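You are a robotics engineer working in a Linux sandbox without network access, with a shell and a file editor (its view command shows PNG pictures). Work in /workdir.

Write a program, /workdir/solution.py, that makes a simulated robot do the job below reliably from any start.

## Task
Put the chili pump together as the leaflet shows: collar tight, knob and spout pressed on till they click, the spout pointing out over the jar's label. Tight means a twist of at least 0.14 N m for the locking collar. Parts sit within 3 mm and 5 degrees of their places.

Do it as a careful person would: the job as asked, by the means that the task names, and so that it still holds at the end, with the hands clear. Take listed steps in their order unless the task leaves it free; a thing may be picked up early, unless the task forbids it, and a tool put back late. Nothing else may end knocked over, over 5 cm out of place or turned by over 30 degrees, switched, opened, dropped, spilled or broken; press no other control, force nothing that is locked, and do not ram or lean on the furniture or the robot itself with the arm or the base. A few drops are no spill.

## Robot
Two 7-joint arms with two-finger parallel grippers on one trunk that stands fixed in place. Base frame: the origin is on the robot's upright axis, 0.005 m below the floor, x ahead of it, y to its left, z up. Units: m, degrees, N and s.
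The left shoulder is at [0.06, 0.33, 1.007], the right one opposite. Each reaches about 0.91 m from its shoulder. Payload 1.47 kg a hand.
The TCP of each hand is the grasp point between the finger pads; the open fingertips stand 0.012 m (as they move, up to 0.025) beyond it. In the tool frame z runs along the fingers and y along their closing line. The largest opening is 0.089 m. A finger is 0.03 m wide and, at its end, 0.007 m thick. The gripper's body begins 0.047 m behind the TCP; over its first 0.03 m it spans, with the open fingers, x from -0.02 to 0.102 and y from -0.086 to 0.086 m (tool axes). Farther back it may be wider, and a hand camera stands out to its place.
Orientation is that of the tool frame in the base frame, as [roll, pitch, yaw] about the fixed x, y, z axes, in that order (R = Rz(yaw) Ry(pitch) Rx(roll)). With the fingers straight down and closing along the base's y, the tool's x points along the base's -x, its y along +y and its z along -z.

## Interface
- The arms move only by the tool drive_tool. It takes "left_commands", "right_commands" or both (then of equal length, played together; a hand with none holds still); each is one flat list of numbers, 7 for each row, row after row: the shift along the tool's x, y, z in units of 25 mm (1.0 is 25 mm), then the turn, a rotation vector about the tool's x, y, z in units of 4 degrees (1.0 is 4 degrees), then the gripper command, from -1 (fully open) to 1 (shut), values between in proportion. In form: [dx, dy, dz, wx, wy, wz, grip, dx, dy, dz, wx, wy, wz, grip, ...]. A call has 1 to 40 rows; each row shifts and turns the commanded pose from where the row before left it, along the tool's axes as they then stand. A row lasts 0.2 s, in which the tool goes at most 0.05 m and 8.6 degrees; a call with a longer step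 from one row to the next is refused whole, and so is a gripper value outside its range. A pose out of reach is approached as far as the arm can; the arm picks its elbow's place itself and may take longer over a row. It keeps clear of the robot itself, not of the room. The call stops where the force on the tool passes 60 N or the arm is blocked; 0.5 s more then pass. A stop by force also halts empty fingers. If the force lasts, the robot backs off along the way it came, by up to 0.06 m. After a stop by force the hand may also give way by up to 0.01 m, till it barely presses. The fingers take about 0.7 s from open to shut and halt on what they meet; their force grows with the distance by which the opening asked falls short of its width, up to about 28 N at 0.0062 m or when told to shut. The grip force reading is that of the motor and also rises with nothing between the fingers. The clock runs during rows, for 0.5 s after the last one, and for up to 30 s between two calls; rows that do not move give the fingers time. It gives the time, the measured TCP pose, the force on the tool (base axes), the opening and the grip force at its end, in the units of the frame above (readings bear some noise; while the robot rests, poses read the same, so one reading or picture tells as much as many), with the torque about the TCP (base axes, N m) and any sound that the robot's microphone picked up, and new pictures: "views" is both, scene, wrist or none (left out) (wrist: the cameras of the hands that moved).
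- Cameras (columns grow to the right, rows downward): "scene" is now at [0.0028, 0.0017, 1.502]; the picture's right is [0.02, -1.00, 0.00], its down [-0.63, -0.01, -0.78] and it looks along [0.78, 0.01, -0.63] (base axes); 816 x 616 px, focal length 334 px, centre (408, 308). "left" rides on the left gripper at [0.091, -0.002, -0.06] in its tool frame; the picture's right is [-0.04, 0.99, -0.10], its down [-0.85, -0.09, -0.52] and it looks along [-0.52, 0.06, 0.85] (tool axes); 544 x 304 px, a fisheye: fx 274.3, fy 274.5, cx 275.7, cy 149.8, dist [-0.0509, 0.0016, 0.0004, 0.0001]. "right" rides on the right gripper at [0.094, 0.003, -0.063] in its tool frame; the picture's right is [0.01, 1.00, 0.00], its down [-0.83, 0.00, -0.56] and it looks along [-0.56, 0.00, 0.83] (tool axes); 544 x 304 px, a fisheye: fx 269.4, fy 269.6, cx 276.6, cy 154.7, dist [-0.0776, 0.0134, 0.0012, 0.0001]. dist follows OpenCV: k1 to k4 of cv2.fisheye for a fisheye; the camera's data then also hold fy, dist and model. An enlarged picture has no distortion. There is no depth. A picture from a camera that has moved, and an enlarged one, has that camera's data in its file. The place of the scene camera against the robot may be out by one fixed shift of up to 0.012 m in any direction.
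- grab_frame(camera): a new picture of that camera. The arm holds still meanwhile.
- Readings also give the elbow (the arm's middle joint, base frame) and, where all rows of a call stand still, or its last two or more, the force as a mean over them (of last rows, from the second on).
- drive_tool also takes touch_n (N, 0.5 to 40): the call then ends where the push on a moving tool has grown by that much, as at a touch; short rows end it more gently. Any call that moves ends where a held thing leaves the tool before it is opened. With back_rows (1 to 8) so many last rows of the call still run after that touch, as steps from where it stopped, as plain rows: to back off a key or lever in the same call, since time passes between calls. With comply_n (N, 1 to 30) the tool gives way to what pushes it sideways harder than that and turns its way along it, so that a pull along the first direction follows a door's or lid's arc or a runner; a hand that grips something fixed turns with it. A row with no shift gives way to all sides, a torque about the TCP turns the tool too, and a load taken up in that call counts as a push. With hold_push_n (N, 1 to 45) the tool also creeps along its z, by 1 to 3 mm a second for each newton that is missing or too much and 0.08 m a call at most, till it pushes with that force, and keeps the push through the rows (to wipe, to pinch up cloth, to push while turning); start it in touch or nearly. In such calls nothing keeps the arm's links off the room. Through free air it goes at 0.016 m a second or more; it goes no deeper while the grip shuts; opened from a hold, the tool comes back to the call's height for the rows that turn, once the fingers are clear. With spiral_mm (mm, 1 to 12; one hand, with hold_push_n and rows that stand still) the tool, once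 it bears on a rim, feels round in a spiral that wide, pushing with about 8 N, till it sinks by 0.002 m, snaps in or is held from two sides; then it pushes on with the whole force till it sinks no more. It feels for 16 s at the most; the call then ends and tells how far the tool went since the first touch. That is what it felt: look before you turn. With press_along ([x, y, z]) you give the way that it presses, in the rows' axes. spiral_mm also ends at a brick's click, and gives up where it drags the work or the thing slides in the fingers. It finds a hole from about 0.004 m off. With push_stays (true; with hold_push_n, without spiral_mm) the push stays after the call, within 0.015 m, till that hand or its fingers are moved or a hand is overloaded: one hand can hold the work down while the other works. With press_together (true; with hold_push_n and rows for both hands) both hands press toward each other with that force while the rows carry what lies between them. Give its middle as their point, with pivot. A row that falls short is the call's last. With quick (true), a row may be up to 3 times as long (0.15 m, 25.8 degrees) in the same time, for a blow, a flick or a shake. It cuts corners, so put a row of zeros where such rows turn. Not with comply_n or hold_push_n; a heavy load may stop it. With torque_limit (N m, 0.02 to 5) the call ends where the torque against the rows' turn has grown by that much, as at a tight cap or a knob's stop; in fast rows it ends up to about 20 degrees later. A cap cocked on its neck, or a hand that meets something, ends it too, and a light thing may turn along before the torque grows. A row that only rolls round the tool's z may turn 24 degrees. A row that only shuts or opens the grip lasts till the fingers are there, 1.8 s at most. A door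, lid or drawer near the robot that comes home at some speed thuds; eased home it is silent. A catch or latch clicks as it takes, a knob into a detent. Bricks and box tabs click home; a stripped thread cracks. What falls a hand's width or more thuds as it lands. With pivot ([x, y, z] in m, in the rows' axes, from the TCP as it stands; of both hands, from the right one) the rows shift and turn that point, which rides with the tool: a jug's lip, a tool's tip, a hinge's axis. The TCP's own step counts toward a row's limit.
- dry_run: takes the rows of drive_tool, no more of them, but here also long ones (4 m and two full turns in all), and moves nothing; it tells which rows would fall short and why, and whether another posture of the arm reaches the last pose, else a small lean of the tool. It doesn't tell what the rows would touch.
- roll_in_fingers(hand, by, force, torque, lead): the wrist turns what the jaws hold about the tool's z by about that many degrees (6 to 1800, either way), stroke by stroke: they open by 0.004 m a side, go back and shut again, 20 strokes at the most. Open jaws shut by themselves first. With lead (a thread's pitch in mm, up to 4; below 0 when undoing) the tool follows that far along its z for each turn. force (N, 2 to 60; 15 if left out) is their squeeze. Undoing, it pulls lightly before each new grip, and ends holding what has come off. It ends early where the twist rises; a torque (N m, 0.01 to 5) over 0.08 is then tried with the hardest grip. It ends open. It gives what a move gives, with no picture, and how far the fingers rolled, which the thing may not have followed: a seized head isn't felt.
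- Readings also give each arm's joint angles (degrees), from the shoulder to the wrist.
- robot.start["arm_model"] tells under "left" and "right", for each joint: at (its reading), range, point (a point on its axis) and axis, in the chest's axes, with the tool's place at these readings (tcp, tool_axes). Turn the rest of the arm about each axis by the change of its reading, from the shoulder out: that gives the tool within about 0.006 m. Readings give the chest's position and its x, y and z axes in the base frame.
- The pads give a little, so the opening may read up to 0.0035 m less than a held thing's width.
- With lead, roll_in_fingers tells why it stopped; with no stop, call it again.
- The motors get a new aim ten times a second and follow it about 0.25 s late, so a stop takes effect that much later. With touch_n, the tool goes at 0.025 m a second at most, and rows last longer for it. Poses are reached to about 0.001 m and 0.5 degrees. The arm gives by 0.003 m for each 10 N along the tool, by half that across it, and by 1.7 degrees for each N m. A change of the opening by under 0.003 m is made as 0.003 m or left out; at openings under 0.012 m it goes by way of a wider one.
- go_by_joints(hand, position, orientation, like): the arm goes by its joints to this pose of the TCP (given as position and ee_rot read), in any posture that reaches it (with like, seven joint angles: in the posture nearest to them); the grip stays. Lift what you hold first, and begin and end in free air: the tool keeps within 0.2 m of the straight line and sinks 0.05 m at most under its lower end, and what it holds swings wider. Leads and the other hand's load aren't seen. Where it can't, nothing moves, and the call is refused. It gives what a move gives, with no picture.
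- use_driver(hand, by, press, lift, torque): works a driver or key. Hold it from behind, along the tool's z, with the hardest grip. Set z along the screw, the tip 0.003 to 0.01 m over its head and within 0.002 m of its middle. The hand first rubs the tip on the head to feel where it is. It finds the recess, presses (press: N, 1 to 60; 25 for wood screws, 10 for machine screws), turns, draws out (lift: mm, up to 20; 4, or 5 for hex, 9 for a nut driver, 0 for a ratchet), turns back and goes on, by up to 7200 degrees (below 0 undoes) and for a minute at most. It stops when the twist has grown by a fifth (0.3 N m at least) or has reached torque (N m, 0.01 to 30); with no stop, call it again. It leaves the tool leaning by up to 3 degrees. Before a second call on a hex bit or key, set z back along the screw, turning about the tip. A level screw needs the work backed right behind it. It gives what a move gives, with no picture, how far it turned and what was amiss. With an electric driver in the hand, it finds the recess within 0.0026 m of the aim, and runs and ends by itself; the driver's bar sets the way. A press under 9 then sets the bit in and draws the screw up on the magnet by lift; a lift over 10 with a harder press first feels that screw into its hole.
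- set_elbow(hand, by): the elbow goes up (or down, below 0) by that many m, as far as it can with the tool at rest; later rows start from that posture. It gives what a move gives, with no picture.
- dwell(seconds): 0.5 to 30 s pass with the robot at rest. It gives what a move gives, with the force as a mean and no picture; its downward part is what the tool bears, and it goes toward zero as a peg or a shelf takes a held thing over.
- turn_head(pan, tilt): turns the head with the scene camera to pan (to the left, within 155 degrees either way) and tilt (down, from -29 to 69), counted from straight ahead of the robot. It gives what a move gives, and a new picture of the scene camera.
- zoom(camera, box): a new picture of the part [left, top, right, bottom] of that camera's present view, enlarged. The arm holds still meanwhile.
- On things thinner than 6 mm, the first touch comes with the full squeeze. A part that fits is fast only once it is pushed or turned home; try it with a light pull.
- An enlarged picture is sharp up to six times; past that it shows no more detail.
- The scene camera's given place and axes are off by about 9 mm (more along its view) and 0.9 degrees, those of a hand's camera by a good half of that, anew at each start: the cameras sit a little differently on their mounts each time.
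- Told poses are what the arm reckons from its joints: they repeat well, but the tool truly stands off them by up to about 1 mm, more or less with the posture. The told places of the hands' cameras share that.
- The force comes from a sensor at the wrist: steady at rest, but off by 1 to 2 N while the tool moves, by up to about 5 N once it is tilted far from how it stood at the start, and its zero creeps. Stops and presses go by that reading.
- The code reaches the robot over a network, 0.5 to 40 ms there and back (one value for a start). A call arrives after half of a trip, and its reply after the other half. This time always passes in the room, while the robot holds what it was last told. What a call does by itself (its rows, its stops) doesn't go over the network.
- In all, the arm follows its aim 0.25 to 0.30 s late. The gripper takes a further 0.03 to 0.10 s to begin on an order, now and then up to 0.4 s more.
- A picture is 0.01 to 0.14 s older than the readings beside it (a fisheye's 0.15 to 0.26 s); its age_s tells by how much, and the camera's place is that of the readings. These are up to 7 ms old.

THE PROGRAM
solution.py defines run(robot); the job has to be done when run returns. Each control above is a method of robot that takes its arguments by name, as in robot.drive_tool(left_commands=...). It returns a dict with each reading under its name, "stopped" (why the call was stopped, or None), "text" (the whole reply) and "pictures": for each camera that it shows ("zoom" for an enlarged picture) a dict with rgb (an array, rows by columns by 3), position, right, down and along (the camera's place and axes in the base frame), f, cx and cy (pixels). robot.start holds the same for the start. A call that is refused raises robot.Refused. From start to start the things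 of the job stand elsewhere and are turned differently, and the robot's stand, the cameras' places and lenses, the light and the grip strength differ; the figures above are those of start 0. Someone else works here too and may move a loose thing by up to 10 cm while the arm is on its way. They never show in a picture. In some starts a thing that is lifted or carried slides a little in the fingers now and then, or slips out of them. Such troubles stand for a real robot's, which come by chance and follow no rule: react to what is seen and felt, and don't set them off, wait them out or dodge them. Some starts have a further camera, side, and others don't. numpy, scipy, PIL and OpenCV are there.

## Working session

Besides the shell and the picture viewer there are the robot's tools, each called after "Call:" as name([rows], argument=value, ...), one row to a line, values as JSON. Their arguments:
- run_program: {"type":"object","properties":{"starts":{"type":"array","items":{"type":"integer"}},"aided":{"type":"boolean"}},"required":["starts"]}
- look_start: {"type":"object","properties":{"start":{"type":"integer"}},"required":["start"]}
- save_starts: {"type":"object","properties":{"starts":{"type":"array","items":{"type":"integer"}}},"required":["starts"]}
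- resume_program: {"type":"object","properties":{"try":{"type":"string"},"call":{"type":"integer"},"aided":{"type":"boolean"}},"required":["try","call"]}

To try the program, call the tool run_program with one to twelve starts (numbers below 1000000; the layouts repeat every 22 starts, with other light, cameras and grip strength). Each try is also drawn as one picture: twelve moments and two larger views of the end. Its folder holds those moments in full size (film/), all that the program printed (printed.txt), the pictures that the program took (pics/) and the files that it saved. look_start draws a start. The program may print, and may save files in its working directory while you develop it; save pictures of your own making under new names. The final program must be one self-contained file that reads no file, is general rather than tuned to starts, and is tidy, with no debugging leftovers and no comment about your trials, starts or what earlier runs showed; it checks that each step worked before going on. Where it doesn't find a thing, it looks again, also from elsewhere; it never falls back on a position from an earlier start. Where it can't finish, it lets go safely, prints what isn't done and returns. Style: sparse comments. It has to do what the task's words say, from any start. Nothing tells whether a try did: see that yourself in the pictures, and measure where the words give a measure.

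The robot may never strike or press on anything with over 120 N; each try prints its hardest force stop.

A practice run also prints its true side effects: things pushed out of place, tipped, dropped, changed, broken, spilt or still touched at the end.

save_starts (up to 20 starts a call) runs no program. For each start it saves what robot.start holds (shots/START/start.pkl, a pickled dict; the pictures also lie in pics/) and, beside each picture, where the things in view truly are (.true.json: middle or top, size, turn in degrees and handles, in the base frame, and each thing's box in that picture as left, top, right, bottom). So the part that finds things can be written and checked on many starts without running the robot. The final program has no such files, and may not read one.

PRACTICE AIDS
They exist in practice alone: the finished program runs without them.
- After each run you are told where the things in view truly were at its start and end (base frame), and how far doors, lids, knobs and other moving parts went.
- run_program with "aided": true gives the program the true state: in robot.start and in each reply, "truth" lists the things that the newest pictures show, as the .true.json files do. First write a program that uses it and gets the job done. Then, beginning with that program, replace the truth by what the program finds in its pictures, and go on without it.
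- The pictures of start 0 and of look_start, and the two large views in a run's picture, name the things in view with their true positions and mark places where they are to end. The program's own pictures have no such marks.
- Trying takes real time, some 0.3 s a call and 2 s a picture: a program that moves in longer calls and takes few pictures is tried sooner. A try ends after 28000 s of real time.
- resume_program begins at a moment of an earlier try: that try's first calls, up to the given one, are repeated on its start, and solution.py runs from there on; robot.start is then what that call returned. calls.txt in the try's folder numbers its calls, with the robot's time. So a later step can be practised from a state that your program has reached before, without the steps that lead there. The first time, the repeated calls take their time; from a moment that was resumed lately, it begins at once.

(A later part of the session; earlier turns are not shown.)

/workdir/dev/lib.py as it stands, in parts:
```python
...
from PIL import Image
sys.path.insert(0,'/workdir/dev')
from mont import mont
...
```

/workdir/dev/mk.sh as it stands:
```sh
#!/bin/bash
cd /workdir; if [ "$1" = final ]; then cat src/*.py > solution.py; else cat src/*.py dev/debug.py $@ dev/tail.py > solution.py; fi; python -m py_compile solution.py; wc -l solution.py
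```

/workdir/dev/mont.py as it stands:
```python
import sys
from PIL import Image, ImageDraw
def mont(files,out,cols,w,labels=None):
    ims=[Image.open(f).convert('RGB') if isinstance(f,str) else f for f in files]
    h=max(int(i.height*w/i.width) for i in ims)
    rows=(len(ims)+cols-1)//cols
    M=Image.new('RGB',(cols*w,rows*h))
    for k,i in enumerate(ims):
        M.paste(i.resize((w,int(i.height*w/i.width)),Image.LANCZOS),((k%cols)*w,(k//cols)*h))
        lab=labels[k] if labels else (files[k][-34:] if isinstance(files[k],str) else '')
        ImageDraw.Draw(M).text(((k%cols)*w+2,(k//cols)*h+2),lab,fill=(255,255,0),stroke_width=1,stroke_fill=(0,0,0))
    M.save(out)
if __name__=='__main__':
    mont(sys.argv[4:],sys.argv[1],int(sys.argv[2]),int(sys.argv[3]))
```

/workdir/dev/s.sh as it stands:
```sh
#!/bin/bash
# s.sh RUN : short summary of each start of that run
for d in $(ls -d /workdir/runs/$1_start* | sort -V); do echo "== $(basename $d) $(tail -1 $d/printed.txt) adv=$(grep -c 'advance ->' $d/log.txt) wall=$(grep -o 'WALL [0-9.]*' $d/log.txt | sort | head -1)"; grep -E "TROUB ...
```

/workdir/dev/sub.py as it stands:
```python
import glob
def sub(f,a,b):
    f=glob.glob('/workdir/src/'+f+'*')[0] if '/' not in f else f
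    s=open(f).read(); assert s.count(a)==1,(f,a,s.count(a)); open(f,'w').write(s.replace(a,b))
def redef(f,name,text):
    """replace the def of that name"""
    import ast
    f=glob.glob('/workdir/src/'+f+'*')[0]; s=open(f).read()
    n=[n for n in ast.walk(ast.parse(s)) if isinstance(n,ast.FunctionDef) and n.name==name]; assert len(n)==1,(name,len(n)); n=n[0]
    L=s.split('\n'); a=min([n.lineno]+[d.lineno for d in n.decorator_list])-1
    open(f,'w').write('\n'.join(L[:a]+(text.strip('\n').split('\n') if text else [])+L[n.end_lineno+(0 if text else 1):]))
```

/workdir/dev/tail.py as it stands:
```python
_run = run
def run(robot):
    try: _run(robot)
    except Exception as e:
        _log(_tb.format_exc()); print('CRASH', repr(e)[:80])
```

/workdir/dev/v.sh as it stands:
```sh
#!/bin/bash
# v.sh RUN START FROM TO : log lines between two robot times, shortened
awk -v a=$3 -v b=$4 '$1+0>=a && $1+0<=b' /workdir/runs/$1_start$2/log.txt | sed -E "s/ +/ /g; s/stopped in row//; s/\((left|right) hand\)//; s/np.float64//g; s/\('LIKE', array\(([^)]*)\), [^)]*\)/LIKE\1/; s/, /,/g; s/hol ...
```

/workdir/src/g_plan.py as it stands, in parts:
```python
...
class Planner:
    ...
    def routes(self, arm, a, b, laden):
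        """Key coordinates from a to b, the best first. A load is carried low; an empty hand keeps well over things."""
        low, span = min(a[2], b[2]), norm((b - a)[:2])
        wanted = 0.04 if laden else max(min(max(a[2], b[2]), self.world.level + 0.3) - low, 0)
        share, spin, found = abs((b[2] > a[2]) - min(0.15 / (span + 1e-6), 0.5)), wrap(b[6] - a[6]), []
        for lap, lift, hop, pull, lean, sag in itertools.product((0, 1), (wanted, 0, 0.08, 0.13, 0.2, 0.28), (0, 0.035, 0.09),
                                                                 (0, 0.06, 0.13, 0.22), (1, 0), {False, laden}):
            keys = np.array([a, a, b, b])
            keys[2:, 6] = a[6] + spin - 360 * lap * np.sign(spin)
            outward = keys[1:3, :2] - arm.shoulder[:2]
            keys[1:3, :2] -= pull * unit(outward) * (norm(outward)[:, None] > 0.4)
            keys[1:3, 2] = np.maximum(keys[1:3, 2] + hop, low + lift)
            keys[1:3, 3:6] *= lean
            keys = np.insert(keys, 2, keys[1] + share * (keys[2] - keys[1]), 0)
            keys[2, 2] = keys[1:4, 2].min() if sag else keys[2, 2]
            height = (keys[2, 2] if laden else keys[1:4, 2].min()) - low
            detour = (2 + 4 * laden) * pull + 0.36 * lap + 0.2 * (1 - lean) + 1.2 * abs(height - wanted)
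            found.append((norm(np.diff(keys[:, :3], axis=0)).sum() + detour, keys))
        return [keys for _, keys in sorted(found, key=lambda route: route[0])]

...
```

```bash
cd /workdir/dev; H=0.03 B=0 python t10.py | grep spout;  H=0.03 B=0.04 python t10.py | grep spout; H=0.06 B=0.03 python t10.py | grep spout
rm -rf /tmp/src_x; cp -r ../src /tmp/src_x; python - <<'EOF'
import sys; sys.path.insert(0,'/workdir/dev')
from sub import *
f='/tmp/src_x/g_plan.py'
sub(f,"(1, 0), {False, laden}):","(1, 0), (0, share, share / 2, 0.01, 1)[:1 + 4 * laden]):")
sub(f,"""            keys[2, 2] = keys[1:4, 2].min() if sag else keys[2, 2]
""","""            if sag:
                keys[2, 2], keys[2, 6] = keys[1:4, 2].min(), keys[1, 6] + sag * (keys[3, 6] - keys[1, 6])
""")
EOF
export SRC=/tmp/src_x; python t10.py;  H=0.03 B=0 python t10.py | grep spout;  H=0.03 B=0.04 python t10.py | grep spout
```

```text
spout 32 noway 0 mean h 0.169 m*s 2.09 t 4.5 15:19 18:19 0:22 5:12 13:22 12:9 19:9 21:11 21:27 4:22 17:17 10:13 20:12 21:10 0:22 1:22 2:16 3:22 3:22 4:22 5:12 6:10 7:17 8:20 9:18 14:23 19:9 4:22 9:18 14:19 19:9 19:13
spout 32 noway 2 mean h 0.2 m*s 2.78 t 2.7 15:nan 18:16 0:22 5:8 13:27 12:13 19:9 21:28 21:27 4:28 17:nan 10:13 20:10 21:28 0:22 1:28 2:15 3:22 3:22 4:28 5:8 6:27 7:9 8:28 9:12 14:29 19:26 4:28 9:12 14:19 19:26 19:13
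spout 32 noway 1 mean h 0.198 m*s 2.49 t 3.4 15:22 18:20 0:22 5:8 13:23 12:11 19:10 21:23 21:27 4:23 17:27 10:11 20:11 21:23 0:22 1:28 2:17 3:22 3:22 4:24 5:10 6:23 7:9 8:nan 9:22 14:24 19:26 4:23 9:22 14:19 19:26 19:11
body 30 noway 0 mean h 0.147 m*s 1.04 t 3.1 15:14 18:14 0:16 5:14 13:16 12:16 19:15 21:15 4:16 17:13 10:15 18:9 20:15 21:16 0:16 1:15 2:16 3:13 4:16 5:16 6:16 7:14 8:15 9:14 14:15 19:12 4:16 9:15 14:15 19:13
plunger 35 noway 0 mean h 0.146 m*s 0.96 t 0.8 15:12 18:15 18:14 0:15 5:14 13:15 12:15 19:14 21:15 4:12 4:19 17:15 10:15 20:15 21:15 0:15 1:15 2:15 3:15 4:12 5:14 5:14 5:15 6:15 7:12 8:15 9:13 14:15 19:14 4:12 4:16 4:17 9:15 14:15 19:15
collar 29 noway 0 mean h 0.176 m*s 1.05 t 0.2 15:18 18:18 0:18 5:17 13:18 12:18 19:18 21:18 4:17 17:18 10:18 20:17 21:18 0:18 1:18 2:18 3:18 4:18 5:17 6:18 7:17 8:17 9:18 14:18 19:18 4:17 9:18 14:18 19:18
knob 29 noway 0 mean h 0.17 m*s 1.16 t 0.3 15:18 18:18 0:17 5:18 13:17 12:17 19:18 21:16 4:16 17:18 10:18 20:16 21:16 0:17 1:18 2:17 3:18 4:16 5:17 6:17 7:18 8:17 9:17 14:18 19:16 4:16 9:17 14:16 19:18
spout 32 noway 0 mean h 0.19 m*s 2.17 t 1.4 15:21 18:21 0:23 5:10 13:22 12:17 19:11 21:22 21:26 4:23 17:21 10:11 20:11 21:22 0:23 1:26 2:18 3:23 3:22 4:23 5:9 6:23 7:17 8:21 9:21 14:23 19:14 4:23 9:19 14:23 19:11 19:12
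spout 32 noway 0 mean h 0.172 m*s 2.11 t 9.9 15:19 18:19 0:22 5:12 13:22 12:9 19:12 21:11 21:27 4:22 17:15 10:13 20:12 21:11 0:22 1:22 2:16 3:22 3:22 4:22 5:12 6:10 7:16 8:20 9:16 14:23 19:15 4:22 9:16 14:24 19:12 19:13
spout 32 noway 2 mean h 0.199 m*s 2.74 t 6.7 15:nan 18:16 0:22 5:8 13:27 12:13 19:15 21:28 21:27 4:22 17:nan 10:13 20:10 21:28 0:22 1:28 2:15 3:22 3:22 4:28 5:8 6:27 7:9 8:28 9:21 14:29 19:15 4:28 9:21 14:19 19:13 19:13
```

```bash
cd /workdir/dev; unset SRC; for r in 057_start180 057_start190 054_start154; do f=$(ls ../runs/$r/w*_place.pkl | tail -1); echo $f; python t9.py $f 0.12 | (head -9; tail -1) | cut -c1-170; done
```

```text
../runs/057_start180/w106_place.pkl
ends [0.0254 0.0261] [  0.72   0.18   1.01  -0.84  -0.88   0.   136.39] [  0.72   0.18   1.01  -0.85  -0.88   0.   136.48]
0 [1.01 1.01 1.01 1.01 1.01] [0.72 0.72] 136.0 reach 0 fore 0 clear 0.006 [0.72 0.18 1.01] elbow True
../runs/057_start190/w073_place.pkl
ends [0.0276 0.0261] [  0.73   0.24   1.02  -0.64  -1.04   0.   148.29] [  0.73   0.24   1.02  -0.64  -1.04   0.   148.36]
0 [1.02 1.02 1.02 1.02 1.02] [0.73 0.73] 148.0 reach 0 fore 0 clear 0.009 [0.73 0.24 1.02] elbow True
../runs/054_start154/w065_place.pkl
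ends [0.026  0.0259] [  0.67   0.21   1.02  -1.11  -0.52   0.   114.89] [  0.67   0.21   1.02  -1.11  -0.52   0.   115.05]
0 [1.02 1.02 1.02 1.02 1.02] [0.67 0.67] 115.0 reach 0 fore 0 clear 0.007 [0.67 0.21 1.02] elbow True
```

```bash
cd /workdir/dev; for r in 057_start180 057_start190 054_start154; do f=$(ls ../runs/$r/w*_place.pkl | tail -2 | head -1); echo $f; python t9.py $f 0.12 > /tmp/o.txt; head -8 /tmp/o.txt | cut -c1-170; tail -1 /tmp/o.txt; done
```

```text
../runs/057_start180/w105_place.pkl
ends [0.032  0.0261] [ 0.68 -0.06  0.82  0.14 -0.47  0.   15.1 ] [  0.72   0.18   1.01  -0.85  -0.88   0.   136.52]
0 [0.82 0.86 0.86 1.01 1.01] [0.68 0.7 ] 137.0 reach 2 fore 0 clear -0.042 [0.7  0.07 0.87] elbow False
1 [0.82 0.82 0.92 1.01 1.01] [0.68 0.7 ] 137.0 reach 0 fore 0 clear -0.041 [0.69 0.02 0.88] elbow False
2 [0.82 0.82 0.82 1.01 1.01] [0.68 0.7 ] 137.0 reach 3 fore 0 clear -0.047 [0.69 0.01 0.82] elbow False
3 [0.82 0.9  0.9  1.01 1.01] [0.68 0.7 ] 137.0 reach 0 fore 0 clear -0.039 [0.7  0.06 0.9 ] elbow False
4 [0.82 0.86 0.86 1.05 1.01] [0.68 0.7 ] 137.0 reach 2 fore 0 clear -0.041 [0.7  0.07 0.87] elbow False
5 [0.82 0.86 0.94 1.01 1.01] [0.68 0.7 ] 137.0 reach 0 fore 0 clear -0.038 [0.69 0.02 0.91] elbow False
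6 [0.82 0.85 0.85 1.05 1.01] [0.68 0.7 ] 137.0 reach 2 fore 0 clear -0.043 [0.7  0.07 0.87] elbow False
30 [0.82 0.91 1.01 1.1  1.01] [0.68 0.7 ] 137.0 reach 0 fore 0 clear 0.006 [0.69 0.03 0.98] elbow True
../runs/057_start190/w072_place.pkl
ends [0.032  0.0261] [ 0.61  0.01  0.82  0.45 -0.22  0.   60.36] [  0.73   0.24   1.02  -0.64  -1.04   0.   148.26]
0 [0.82 0.86 0.86 1.02 1.02] [0.61 0.67] 148.0 reach 4 fore 0 clear -0.036 [0.69 0.17 0.92] elbow False
1 [0.82 0.82 0.92 1.02 1.02] [0.61 0.67] 148.0 reach 7 fore 0 clear -0.031 [0.69 0.17 0.96] elbow False
2 [0.82 0.82 0.82 1.02 1.02] [0.61 0.67] 148.0 reach 5 fore 0 clear -0.036 [0.7  0.19 0.93] elbow False
3 [0.82 0.9  0.9  1.02 1.02] [0.61 0.67] 148.0 reach 4 fore 0 clear -0.031 [0.69 0.17 0.94] elbow False
4 [0.82 0.86 0.86 1.05 1.02] [0.61 0.67] 148.0 reach 4 fore 0 clear -0.035 [0.69 0.16 0.93] elbow False
5 [0.82 0.86 0.94 1.02 1.02] [0.61 0.67] 148.0 reach 3 fore 0 clear -0.031 [0.7  0.18 0.98] elbow False
6 [0.82 0.86 0.86 1.05 1.02] [0.61 0.67] 148.0 reach 4 fore 0 clear -0.037 [0.69 0.16 0.92] elbow False
30 [0.82 0.91 1.01 1.11 1.02] [0.61 0.67] 148.0 reach 0 fore 0 clear 0.001 [0.68 0.15 1.03] elbow True
../runs/054_start154/w064_place.pkl
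ends [0.0319 0.0259] [ 0.61 -0.    0.82  0.27 -0.42  0.   29.76] [  0.67   0.21   1.02  -1.11  -0.52   0.   115.  ]
0 [0.82 0.86 0.86 1.02 1.02] [0.61 0.64] 115.0 reach 0 fore 0 clear -0.045 [0.64 0.07 0.86] elbow False
1 [0.82 0.82 0.92 1.02 1.02] [0.61 0.64] 115.0 reach 0 fore 0 clear -0.043 [0.63 0.07 0.89] elbow False
2 [0.82 0.82 0.82 1.02 1.02] [0.61 0.64] 115.0 reach 0 fore 0 clear -0.049 [0.64 0.08 0.82] elbow False
3 [0.82 0.9  0.9  1.02 1.02] [0.61 0.64] 115.0 reach 0 fore 0 clear -0.041 [0.64 0.07 0.9 ] elbow False
4 [0.82 0.86 0.94 1.02 1.02] [0.61 0.64] 115.0 reach 0 fore 0 clear -0.037 [0.63 0.06 0.91] elbow False
5 [0.82 0.86 0.86 1.05 1.02] [0.61 0.64] 115.0 reach 0 fore 0 clear -0.045 [0.64 0.07 0.86] elbow False
6 [0.82 0.86 0.86 1.05 1.02] [0.61 0.64] 115.0 reach 0 fore 0 clear -0.044 [0.64 0.08 0.86] elbow False
30 [0.82 1.02 1.02 1.05 1.02] [0.61 0.64] 115.0 reach 0 fore 0 clear 0.005 [0.66 0.14 1.03] elbow True
```

```bash
cd /workdir; cat > /tmp/e.py <<'EOF'
import sys; sys.path.insert(0,'/workdir/dev')
from sub import *
sub('g_','''        for lap, lift, hop, pull, lean, sag in itertools.product((0, 1), (wanted, 0, 0.08, 0.13, 0.2, 0.28), (0, 0.035, 0.09),
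                                                                 (0, 0.06, 0.13, 0.22), (1, 0), {False, laden}):''',
'''        sags = (None, share, share / 2) if laden else (None,)  # how much of the spin is done where a low stretch ends
        for lap, lift, hop, pull, lean, sag in itertools.product((0, 1), (wanted, 0, 0.08, 0.13, 0.2, 0.28), (0, 0.035, 0.09),
                                                                 (0, 0.06, 0.13, 0.22), (1, 0), sags):''')
sub('g_',"""            keys[2, 2] = keys[1:4, 2].min() if sag else keys[2, 2]
""","""            if sag:
                keys[2, 2], keys[2, 6] = keys[1:4, 2].min(), keys[1, 6] + sag * (keys[3, 6] - keys[1, 6])
""")
EOF
python /tmp/e.py; dev/mk.sh; cd dev; python t10.py; cd ..; dev/s.sh 057 | cut -c1-200; grep -h -A2 draw_near runs/057_start{168,190}/log.txt | cut -c1-200
```

```text
2384 solution.py
body 30 noway 0 mean h 0.147 m*s 1.04 t 2.0 15:14 18:14 0:16 5:14 13:16 12:16 19:15 21:15 4:16 17:13 10:15 18:9 20:15 21:16 0:16 1:15 2:16 3:13 4:16 5:16 6:16 7:14 8:15 9:14 14:15 19:12 4:16 9:15 14:15 19:13
plunger 35 noway 0 mean h 0.15 m*s 0.95 t 0.6 15:15 18:15 18:14 0:15 5:15 13:15 12:15 19:15 21:15 4:15 4:19 17:15 10:15 20:15 21:15 0:15 1:15 2:15 3:15 4:15 5:15 5:14 5:15 6:15 7:12 8:15 9:13 14:15 19:15 4:15 4:16 4:17 9:15 14:15 19:15
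collar 29 noway 0 mean h 0.176 m*s 1.05 t 0.2 15:18 18:18 0:18 5:17 13:18 12:18 19:18 21:18 4:17 17:18 10:18 20:17 21:18 0:18 1:18 2:18 3:18 4:18 5:17 6:18 7:17 8:17 9:18 14:18 19:18 4:17 9:18 14:18 19:18
knob 29 noway 0 mean h 0.17 m*s 1.16 t 0.2 15:18 18:18 0:17 5:18 13:17 12:17 19:18 21:16 4:16 17:18 10:18 20:16 21:18 0:17 1:18 2:17 3:18 4:16 5:17 6:17 7:18 8:17 9:17 14:18 19:16 4:16 9:17 14:16 19:18
spout 32 noway 0 mean h 0.195 m*s 2.14 t 0.8 15:21 18:21 0:23 5:10 13:23 12:17 19:14 21:22 21:26 4:23 17:21 10:11 20:11 21:22 0:23 1:26 2:18 3:23 3:22 4:23 5:13 6:22 7:17 8:21 9:21 14:23 19:16 4:23 9:21 14:23 19:13 19:12
== 057_start168 The pump is put together. adv=14 wall=
 540.7 TROUBLE in travel the spout is not in the fingers
== 057_start173 Not done: spout. adv=12 wall=WALL 0.064
 624.1 NOWAY w064
 624.1 TROUBLE in travel there is no clear way
 761.2 r heard: thud, thud stopped in row 22 (right hand): the held thing left the tool
 761.2 TROUBLE in travel the spout is not in the fingers
 776.4 TROUBLE in pick no hand can take the spout
 776.4 TROUBLE in pick no hand can take the spout
== 057_start180 The pump is put together. adv=14 wall=WALL 0.097
 237.1 r heard: thud, thud stopped in row 18 (right hand): the held thing left the tool
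 237.1 TROUBLE in travel the plunger is not in the fingers
 275.2 TROUBLE in look_at_load the plunger is not in the fingers
 385.8 TROUBLE in advance the jar was not found
== 057_start185 The pump is put together. adv=16 wall=
== 057_start190 The pump is put together. adv=15 wall=
== 057_start195 The pump is put together. adv=15 wall=WALL 
 285.3 TROUBLE in look_at_load the plunger is not in the fingers
 670.2 NOWAY w070
 670.2 TROUBLE in travel there is no clear way
 670.2 NOWAY w070
 670.2 TROUBLE in travel there is no clear way
 690.0 NOWAY w072
 748.8 TROUBLE in look_at_load the spout is not in the fingers
 868.6 TROUBLE in travel the spout is not in the fingers
 181.8    draw_near 
 184.6     . l 11 {'touch_n': 10} [0.7097, 0.1772, 0.9071] [-179.5, -20.3, -28.3] F [2.2, -0.1, -6.0] M [-0.06, 0.01, -0.01] w 0.0319
 184.6   sink -> (True, np.float64(0.001)) 0.0s
--
 196.3    draw_near 
 199.0     . l 11 {'touch_n': 10} [0.7114, 0.1768, 0.9092] [-179.6, -19.9, -29.3] F [5.2, -1.7, -1.7] M [0.0, 0.09, -0.05] w 0.032
 199.0   sink -> (True, np.float64(0.0013)) 0.0s
```

```bash
cd /workdir; dev/v.sh 057 168 176 192 200; echo; dev/v.sh 057 180 237 420 170 | grep -v " \. [lr] " | head -70; grep -h WALL runs/057_start{195,173}/log.txt | cut -c1-260
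```

```text
 177.1 . l 38 {touch_n: 5} [0.7395,0.1702,0.9217] [-179.6,-19.7,-29.1] F [-0.3,0.1,-6.5] M [-0.13,0.06,0.01] w 0.0319
 177.1 align 
 178.2 . l 2 [0.7388,0.1712,0.9204] [-179.6,-20.1,-28.6] F [0.0,0.3,-6.5] M [-0.15,0.11,-0.01] w 0.0319
 178.2 align -> [0.739 0.1708 0.9061] lean 159.9@-27 x@-28.5 d017 0.2s
 178.2 sink 
 180.7 . l 13 {touch_n: 3.5} [0.7393,0.1707,0.9065] [-179.5,-20.1,-28.6] F [-0.6,0.0,-4.8] M [-0.1,0.0,0.02] w 0.0319  10 : TOUCH
 181.8 . l 6 {touch_n: 3.5} [0.7393,0.171,0.9065] [-179.5,-20.1,-28.7] F [-0.1,0.1,-4.3] M [0.04,-0.08,0.01] w 0.0319  3 : TOUCH
 181.8 draw_near 
 184.6 . l 11 {touch_n: 10} [0.7097,0.1772,0.9071] [-179.5,-20.3,-28.3] F [2.2,-0.1,-6.0] M [-0.06,0.01,-0.01] w 0.0319
 184.6 sink -> (True,(0.001)) 0.0s
 185.7 . l 2 [0.7093,0.1768,0.907] [-179.5,-20.3,-28.3] F [-0.1,-0.1,0.0] M [0.02,-0.01,0.01] w 0.0437
 187.6 . l 7 [0.6907,0.1859,0.9625] [-179.5,-20.3,-28.3] F [-0.2,-0.1,-0.3] M [0.02,-0.04,0.02] w 0.0437
 187.6 advance -> (body,False,array([0.0004,0.001 ,0.1927,0.2202])) 3.1s
 187.6 advance body
 187.6 check -> jar 0.92 [0.7253 0.1991 0.7428] lean 0.0@35 x@151.4 tint 1.00 d018 0.1s
 187.6 check -> body 0.84 [0.7243 0.1973 0.7603] lean 0.0@0 x@151.2 tint 1.00 d019 0.1s
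 187.6 advance -> (body,True,array([ 0.0007,0.0006,0.0598,-0.0106])) 0.4s
 187.6 advance plunger
 187.6 check -> body 0.84 [0.7243 0.1974 0.7604] lean 0.0@-15 x@151.2 tint 1.00 d020 0.1s
 187.6 check -> plunger 0.83 [ 0.6789 -0.0872 0.7547] lean 0.0@178 x@-0.0 tint 1.00 d021 0.1s
 187.6 pick w021
 187.6 pick -> (left,(0.27),[ 0.6757 -0.0854 0.8529] lean 160.0@-30 x@-30.0,[0.7087 0.1764 0.9715] lean 160.0@-14 x@-13.8) 0.5s
 190.2 . l 2 [0.6908,0.1858,0.9625] [-179.5,-20.3,-28.3] F [-0.1,-0.2,-0.3] M [0.03,-0.03,0.01] w 0.0196
 190.2 travel left [ 0.6579 -0.0751 0.9093] lean 160.0@-30 x@-30.0

 237.1 TROUBLE in travel the plunger is not in the fingers
 237.1 let_go 
 237.1 advance plunger
 237.1 check -> body 0.85 [0.7133 0.1489 0.757 ] lean 0.0@-64 x@136.8 tint 1.00 d024 0.1s
 237.1 check -> plunger 0.02 [0.7088 0.0299 0.924 ] lean 0.0@154 x@117.1 tint 1.00 d025 0.1s
 237.1 travel right [ 0.3401 -0.3301 1.1468] lean 150.0@42 x@-143.8
 248.5 check -> plunger 0.10 [0.7068 0.0376 0.9275] lean 4.9@-30 x@117.0 tint 1.00 d026 0.1s
 248.5 check -> plunger 0.10 [0.7048 0.0357 0.927 ] lean 7.0@-18 x@116.9 tint 1.00 d027 0.1s
 248.5 best_guess -> plunger odd0 [0.71 0.03 0.74] h=None 0.26 1.3s
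 248.5 seek -> 0.00 old None 1.4s
 248.5 best_guess -> plunger odd1 [0.71 0.03 0.74] h=None 0.73 2.4s
 248.5 check -> plunger 0.72 [0.6161 0.0366 0.7518] lean 89.8@165 x@163.4 tint 1.00 d028 0.1s
 248.5 seek -> 0.72 old 0.012 2.6s
 248.5 pick w028
 248.5 pick -> (right,(2.45),[0.5244 0.0614 0.7717] lean 160.2@-15 x@-15.1,[0.6772 0.1352 0.9651] lean 110.0@-13 x@166.8) 0.2s
 254.2 travel right [0.5048 0.0667 0.8282] lean 160.2@-15 x@-15.1
 267.5 check -> plunger 0.84 [0.6164 0.0369 0.7504] lean 89.4@165 x@164.3 tint 1.00 d029 0.0s
 275.2 TROUBLE in look_at_load the plunger is not in the fingers
 275.2 let_go 
 275.2 advance plunger
 275.2 check -> body 0.83 [0.7132 0.1485 0.7572] lean 0.0@-95 x@136.9 tint 1.00 d030 0.1s
 275.2 check -> plunger 0.37 [0.6155 0.0379 0.78 ] lean 82.7@167 x@165.3 tint 1.00 d031 0.0s
 275.2 travel right [ 0.3401 -0.3301 1.1468] lean 150.0@42 x@-143.8
 288.9 check -> plunger 0.15 [0.6174 0.0359 0.7791] lean 91.6@165 x@-18.5 tint 1.00 d032 0.1s
 288.9 check -> plunger 0.16 [0.6192 0.0349 0.7781] lean 90.0@164 x@-78.3 tint 1.00 d033 0.1s
 288.9 best_guess -> plunger odd0 [0.57 0.05 0.74] h=None 0.24 1.2s
 288.9 seek -> 0.00 old None 1.3s
 288.9 best_guess -> plunger odd1 [0.57 0.05 0.74] h=None 0.70 2.2s
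 288.9 check -> plunger 0.76 [0.6117 0.0406 0.7518] lean 89.7@166 x@-149.8 tint 1.00 d034 0.1s
 288.9 seek -> 0.76 old 0.025 2.3s
 288.9 pick w034
 288.9 pick -> (right,(2.57),[0.5193 0.0629 0.7717] lean 160.3@-14 x@166.4,[0.6771 0.1347 0.9653] lean 110.0@-13 x@-13.1) 0.2s
 294.5 travel right [0.4996 0.0677 0.8282] lean 160.3@-14 x@166.4
 314.5 check -> plunger 0.84 [0.6113 0.0409 0.7536] lean 89.6@166 x@-161.2 tint 1.00 d035 0.1s
 322.1 look_at_load -> 0.77 [0.6103 0.0415 0.7889] lean 89.3@166 x@136.9 d036 0.1s
 322.1 place w036
 322.1 place -> ([0.678 0.1346 0.9637] lean 110.3@-13 x@-12.6,np.True_) 0.0s
 322.1 travel right [0.678 0.1346 1.0297] lean 110.3@-13 x@-12.6
 337.0 align 
 340.5 align -> [0.6844 0.1335 0.955 ] lean 112.4@-13 x@-10.3 d037 0.5s
 340.5 sink 
 343.3 look_at_load -> 0.68 [0.6951 0.1308 0.9314] lean 1.0@-12 x@137.0 d038 0.1s
 362.9 look_at_load -> 0.72 [0.6971 0.1299 0.9241] lean 1.2@-23 x@135.8 d039 0.1s
 382.8 look_at_load -> 0.72 [0.698 0.1305 0.9214] lean 1.7@2 x@135.0 d040 0.1s
 382.8 sink -> (False,(0.0534)) 0.3s
 385.8 check -> body 0.50 [0.7143 0.1406 0.7622] lean 2.8@95 x@135.5 tint 1.00 d041 0.1s
 385.8 check -> body 0.46 [0.7174 0.1408 0.7598] lean 3.1@124 x@135.2 tint 1.00 d042 0.1s
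 385.8 best_guess -> pump odd0 [0.71 0.15 0.74] h=None 0.42 21.2s
 385.8 check -> pump 0.52 [0.7146 0.1467 0.7391] lean 0.0@120 x@136.6 tint 1.00 d043 0.2s
 385.8 seek -> 0.38 old 0.371 21.5s
 385.8 best_guess -> pump odd1 [0.71 0.15 0.74] h=None 0.42 22.5s
 385.8 check -> pump 0.50 [0.7141 0.1466 0.7396] lean 0.0@112 x@136.6 tint 1.00 d044 0.1s
 385.8 seek -> 0.34 old 0.382 22.8s
 385.8 best_guess -> pump odd1 [ 0.75 -0.15 0.74] h=None 0.20 11.0s
 385.8 seek -> 0.00 old None 11.1s
 385.8 best_guess -> pump odd1 [ 0.75 -0.55 0.74] h=None 0.15 12.8s
 385.8 seek -> 0.00 old None 12.8s
 385.8 best_guess -> pump odd1 [0.75 0.3 0.74] h=None 0.41 15.7s
 385.8 check -> pump 0.47 [0.714 0.146 0.7389] lean 0.0@78 x@136.4 tint 1.00 d045 0.2s
 385.8 seek -> 0.35 old 0.351 16.0s
 385.8 best_guess -> pump odd1 [ 1.05 -0.15 0.74] h=None 0.26 9.5s
 385.8 seek -> 0.00 old None 9.5s
 385.8 peek 
 385.8 best_guess -> pump odd1 [ 0.78 -0.17 0.74] h=None 0.13 8.8s
 385.8 seek -> 0.00 old None 8.8s
 385.8 best_guess -> pump odd2 [0.71 0.15 0.74] h=None 0.40 24.2s
 385.8 check -> pump 0.48 [0.714 0.146 0.7388] lean 0.0@76 x@136.5 tint 1.00 d046 0.1s
 385.8 seek -> 0.34 old 0.350 24.5s
 385.8 best_guess -> pump odd0 [ 0.75 -0.15 0.74] h=None 0.17 10.9s
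 385.8 seek -> 0.00 old None 10.9s
  24.5    . r 0 ('LIKE', array([-34., -36.,  -7., 126.,  -4.,  89., 140.]), [-35.6, -35.5, -5.8, 126.3, -3.4, 89.1, 139.7]) [0.2699, -0.5351, 1.1009] [-180.0, 0.0, -180.0] F [0.0, 0.0, 0.0] M [-0.01, -0.01, 0.0] w 0.0889 WALL -0.005
  24.4    . r 0 ('LIKE', array([  80.,  -29.,  -46.,  117.,  -21.,   84., -140.]), [77.9, -28.3, -44.7, 117.2, -19.4, 83.8, -141.0]) [0.4209, -0.1937, 1.0737] [179.7, 0.1, 179.9] F [0.1, -0.2, -0.4] M [0.03, 0.01, 0.0] w 0.0889 WALL 0.064
  25.4    . r 0 ('LIKE', array([  66.,  -24.,  -37.,  118.,  -14.,   82., -146.]), [64.7, -23.5, -35.6, 117.7, -13.5, 81.7, -146.6]) [0.4207, -0.1931, 1.0731] [179.8, 0.2, 179.9] F [0.1, -0.2, -0.2] M [0.02, 0.01, 0.0] w 0.0889 WALL 0.094
```

```bash
cd /workdir; dev/v.sh 057 180 336 386 190 | grep -v "best_guess\|seek\|check -> pump"; dev/v.sh 057 180 386 900 190 | grep -v "best_guess\|seek\|check -> pump" | head -50; python dev/mont.py /tmp/m.png 1 1500 runs/057_start180/d037* runs/057_start180/d038* runs/057_start180/d041*
```

```text
 337.0 . r 18 [0.6775,0.1346,1.0302] [179.2,-69.8,-12.3] F [-3.6,-0.8,0.3] M [0.08,-0.03,0.24] w 0.0079
 337.0 align 
 338.3 . r 3 [0.683,0.1326,1.023] [179.9,-67.9,-12.4] F [-3.5,-1.0,0.5] M [0.09,-0.01,0.26] w 0.0079
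 339.4 . r 2 [0.6846,0.1342,1.0217] [177.9,-67.4,-10.6] F [-3.4,-1.0,0.5] M [0.1,-0.03,0.26] w 0.0079
 340.5 . r 2 [0.6845,0.1331,1.0204] [177.9,-67.4,-10.5] F [-3.6,-0.8,0.5] M [0.08,-0.04,0.24] w 0.0079
 340.5 align -> [0.6844 0.1335 0.955 ] lean 112.4@-13 x@-10.3 d037 0.5s
 340.5 sink 
 342.1 . r 39 {touch_n: 3.5} [0.6838,0.1339,1.0165] [178.0,-67.4,-10.6] F [-3.8,-0.5,1.7] M [0.13,-0.07,0.26] w 0.0079  5 : TOUCH
 343.3 . r 37 {touch_n: 3.5} [0.6838,0.1337,1.0164] [178.2,-67.4,-10.8] F [-3.3,-0.3,1.8] M [0.17,-0.05,0.27] w 0.0079  4 : TOUCH
 343.3 look_at_load -> 0.68 [0.6951 0.1308 0.9314] lean 1.0@-12 x@137.0 d038 0.1s
 360.5 . r 6 {hp: 8,spiral_mm: 3} [0.6845,0.1338,1.0117] [179.4,-68.4,-14.1] F [-3.2,1.2,8.0] M [0.14,-0.12,0.26] w 0.0079 the right tool went since the first touch: [0.0007,0.0001,-0.0049]
 361.8 . r 34 {touch_n: 3.5} [0.6843,0.1331,1.0115] [179.3,-68.2,-13.2] F [-3.2,1.6,1.2] M [0.15,-0.16,0.17] w 0.0079  4 : TOUCH
 362.9 . r 34 {touch_n: 3.5} [0.6845,0.1331,1.0116] [179.1,-68.0,-12.9] F [-3.6,-0.4,1.7] M [0.12,-0.09,0.28] w 0.0079  3 : TOUCH
 362.9 look_at_load -> 0.72 [0.6971 0.1299 0.9241] lean 1.2@-23 x@135.8 d039 0.1s
 380.3 . r 6 {hp: 8,spiral_mm: 3} [0.6856,0.1352,1.0086] [178.0,-67.8,-13.0] F [-5.9,0.1,8.4] M [0.05,-0.1,0.23] w 0.0079 the right tool went since the first touch: [0.001,0.0024,-0.0032]
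 381.6 . r 33 {touch_n: 3.5} [0.686,0.1349,1.0085] [177.9,-67.9,-12.3] F [-5.4,-1.0,1.9] M [0.08,0.03,0.27] w 0.0079  4 : TOUCH
 382.8 . r 33 {touch_n: 3.5} [0.6864,0.1347,1.0084] [177.9,-67.7,-12.0] F [-3.6,-0.2,1.7] M [0.11,-0.03,0.3] w 0.0079  3 : TOUCH
 382.8 look_at_load -> 0.72 [0.698 0.1305 0.9214] lean 1.7@2 x@135.0 d040 0.1s
 382.8 sink -> (False,(0.0534)) 0.3s
 384.2 . r 6 {touch_n: 5} [0.6865,0.1347,1.0088] [177.7,-67.7,-11.9] F [-4.2,-0.8,-2.3] M [0.14,-0.05,0.26] w 0.0079  4 : TOUCH
 385.8 . r 5 {touch_n: 5} [0.6867,0.134,1.0209] [177.3,-67.5,-11.6] F [-3.5,-1.0,-4.7] M [0.04,0.02,0.27] w 0.0079
 385.8 check -> body 0.50 [0.7143 0.1406 0.7622] lean 2.8@95 x@135.5 tint 1.00 d041 0.1s
 385.8 check -> body 0.46 [0.7174 0.1408 0.7598] lean 3.1@124 x@135.2 tint 1.00 d042 0.1s
 385.8 peek 
 385.8 peek 
 385.8 TROUBLE in advance the jar was not found
 385.8 let_go 
 385.8 set_down 
 385.8 travel right [ 0.6785 -0.0034 0.8627] lean 110.6@91 x@91.8
 569.5 . r 0 LIKE[ 67.,49.,-32.,66.,-51.,47.,94.] [0.6868,0.1342,1.0203] [176.3,-67.3,-10.6] F [-3.6,-0.3,-4.4] M [0.07,0.08,0.21] w 0.0079
 570.5 . r 0 LIKE[ 73.,53.,-45.,67.,-39.,42.,89.] [0.6867,0.134,1.0204] [177.1,-67.5,-11.3] F [-3.7,-0.5,-4.3] M [0.15,0.13,0.29] w 0.0079
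 571.6 . r 0 LIKE[ 78.,58.,-56.,68.,-25.,39.,83.] [0.6866,0.1344,1.0203] [176.7,-67.4,-11.2] F [-3.6,-0.4,-4.6] M [0.1,0.12,0.24] w 0.0079
 572.7 . r 0 LIKE[ 82.,63.,-65.,69.,-11.,37.,76.] [0.6864,0.1344,1.02] [176.7,-67.5,-11.2] F [-3.4,-0.7,-4.6] M [0.06,0.05,0.23] w 0.0079
 573.7 . r 0 LIKE[ 84.,69.,-74.,69.,4.,37.,69.] [0.6866,0.1342,1.0202] [176.7,-67.5,-11.2] F [-3.7,-0.3,-4.7] M [0.06,0.06,0.2] w 0.0079
 582.4 . r 40 [0.6798,0.0139,0.9194] [-172.3,-58.2,73.1] F [-0.6,-1.6,0.3] M [0.02,-0.02,-0.05] w 0.0079
 586.0 . r 15 [0.6788,-0.0034,0.8623] [178.9,-69.4,92.1] F [-0.6,-2.0,0.8] M [-0.09,-0.03,-0.1] w 0.0079
 586.0 look_at_load -> 0.52 [ 0.6771 -0.0745 0.8556] lean 88.2@89 x@-178.4 d048 0.6s
 589.1 . r 40 {touch_n: 4} [0.6786,-0.0029,0.8407] [179.0,-69.6,92.0] F [-0.6,-1.0,2.4] M [-0.02,-0.02,-0.11] w 0.0079  10 : TOUCH
 590.3 . r 35 {touch_n: 4} [0.6786,-0.003,0.8407] [178.8,-69.6,92.1] F [-0.9,-0.7,2.4] M [0.01,-0.03,-0.14] w 0.0079  3 : TOUCH
 591.4 . r 2 [0.6787,-0.0043,0.8407] [178.8,-69.6,92.1] F [-0.7,-2.0,1.6] M [-0.1,-0.03,-0.11] w 0.02
 593.8 . r 9 [0.6798,-0.0881,0.8722] [178.8,-69.6,92.2] F [-0.5,-1.9,1.5] M [-0.1,-0.03,-0.08] w 0.02
 593.8 advance plunger
 593.8 check -> body 0.74 [0.7221 0.1359 0.7623] lean 5.8@136 x@135.5 tint 1.00 d049 0.1s
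 593.8 check -> plunger 0.20 [ 0.6784 -0.0676 0.8302] lean 87.5@89 x@-176.9 tint 1.00 d050 0.1s
 593.8 travel right [ 0.3401 -0.3301 1.1468] lean 150.0@42 x@-143.8
 595.2 . r 0 LIKE[ -13.,50.,23.,83.,61.,65.,-125.] [0.6799,-0.0885,0.8718] [179.1,-69.6,91.8] F [-0.3,-2.0,1.2] M [-0.06,-0.01,-0.06] w 0.02
 596.2 . r 0 LIKE[ -4.,48.,9.,83.,70.,71.,-127.] [0.6799,-0.0879,0.8723] [179.0,-69.6,91.9] F [-0.7,-1.8,1.3] M [-0.08,-0.04,-0.11] w 0.02
 604.8 . r 40 [0.527,-0.197,1.0884] [-131.6,2.2,-13.0] F [-0.6,-1.2,0.6] M [0.06,-0.04,-0.04] w 0.02
 612.9 . r 38 [0.34,-0.3302,1.1469] [177.2,29.6,-143.8] F [-1.1,-0.2,0.1] M [0.02,-0.12,-0.04] w 0.02
 614.7 . r 2 [0.34,-0.3302,1.1469] [177.2,29.6,-143.8] F [-1.2,-0.4,0.0] M [0.05,-0.15,-0.04] w 0.0887
 614.7 check -> plunger 0.17 [ 0.6748 -0.0677 0.8318] lean 88.5@87 x@179.4 tint 1.00 d051 0.1s
 614.7 check -> plunger 0.17 [ 0.6747 -0.0677 0.8318] lean 88.5@87 x@179.4 tint 1.00 d052 0.1s
 614.7 check -> plunger 0.71 [ 0.6892 -0.0052 0.7512] lean 90.0@133 x@-98.8 tint 1.00 d053 0.7s
 614.7 pick w053
 614.7 pick -> (right,(4.13),[0.6248 0.0544 0.7727] lean 155.2@-11 x@128.0,[0.69 0.1099 0.9634] lean 114.0@89 x@99.9) 4.1s
 624.8 . r 2 [0.34,-0.3302,1.1469] [177.2,29.6,-143.8] F [-1.1,-0.2,0.1] M [0.02,-0.13,-0.04] w 0.0196
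 624.8 travel right [0.6001 0.0593 0.8271] lean 155.2@-11 x@128.0
 626.0 . r 0 LIKE[-23.,-52.,0.,135.,27.,84.,121.] [0.3399,-0.3304,1.147] [177.2,29.6,-143.7] F [-1.0,-0.3,-0.1] M [0.04,-0.12,-0.03] w 0.0196
 634.6 . r 40 [0.4924,-0.102,1.0832] [178.0,-23.9,17.9] F [-1.2,0.1,0.2] M [-0.01,-0.14,-0.02] w 0.0196
 643.1 . r 40 [0.5993,0.0595,0.8264] [164.2,19.5,128.1] F [-1.1,0.5,0.4] M [-0.07,-0.11,-0.01] w 0.0196
 644.3 . r 3 [0.5994,0.0595,0.8269] [164.2,19.4,128.0] F [-0.9,0.6,0.2] M [-0.09,-0.1,-0.02] w 0.0196
 644.3 check -> jar 0.53 [0.7209 0.1384 0.7483] lean 6.1@139 x@135.6 tint 1.00 d054 0.1s
 644.3 check -> plunger 0.83 [ 0.6883 -0.0039 0.7539] lean 89.6@133 x@137.3 tint 1.00 d055 0.1s
 645.7 . r 3 [0.61,0.0581,0.8073] [163.8,19.0,127.9] F [-1.3,0.5,0.0] M [-0.08,-0.16,-0.01] w 0.0196
 648.8 . r 13 {touch_n: 5} [0.6237,0.0553,0.7756] [164.3,18.7,128.1] F [-1.4,0.6,-0.1] M [-0.08,-0.18,-0.01] w 0.0196
 650.0 . r 2 [0.6236,0.0554,0.7756] [164.3,18.7,128.6] F [-1.4,0.6,0.2] M [-0.05,-0.16,0.01] w 0.0079
 651.8 . r 6 [0.6238,0.0557,0.8112] [164.3,18.7,128.6] F [-1.1,0.5,-0.6] M [-0.04,-0.11,-0.01] w 0.0079
 651.8 look_at_load -> 0.71 [ 0.6864 -0.002 0.789 ] lean 88.3@134 x@-161.2 d056 0.1s
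 651.8 place w056
 651.8 place -> ([0.6908 0.1118 0.9613] lean 115.1@89 x@99.4,np.True_) 0.0s
 651.8 travel right [0.6908 0.1118 1.0273] lean 115.1@89 x@99.4
 653.1 . r 0 LIKE[ 34.,42.,6.,88.,-36.,38.,-67.] [0.6243,0.0554,0.8111] [164.3,18.7,128.6] F [-1.3,0.5,-0.6] M [-0.05,-0.14,0.0] w 0.0079
 654.1 . r 0 LIKE[ 43.,42.,-6.,89.,-25.,35.,-74.] [0.6242,0.0556,0.8113] [164.3,18.7,128.6] F [-1.2,0.4,-0.7] M [-0.04,-0.13,0.0] w 0.0079
 662.2 . r 38 [0.6902,0.1118,1.0277] [170.5,-64.5,99.3] F [-0.6,-1.9,0.4] M [-0.02,-0.03,-0.09] w 0.0079
 662.2 align 
 663.5 . r 3 [0.6901,0.111,1.0346] [171.1,-62.4,97.6] F [-0.8,-1.6,0.5] M [-0.04,-0.05,-0.1] w 0.0079
 664.7 . r 2 [0.69,0.1122,1.0353] [172.2,-62.5,96.1] F [-0.4,-1.7,0.5] M [-0.04,-0.01,-0.04] w 0.0079
 664.7 align -> [0.6897 0.1114 0.969 ] lean 117.1@87 x@96.8 d057 0.4s
 664.7 sink 
```

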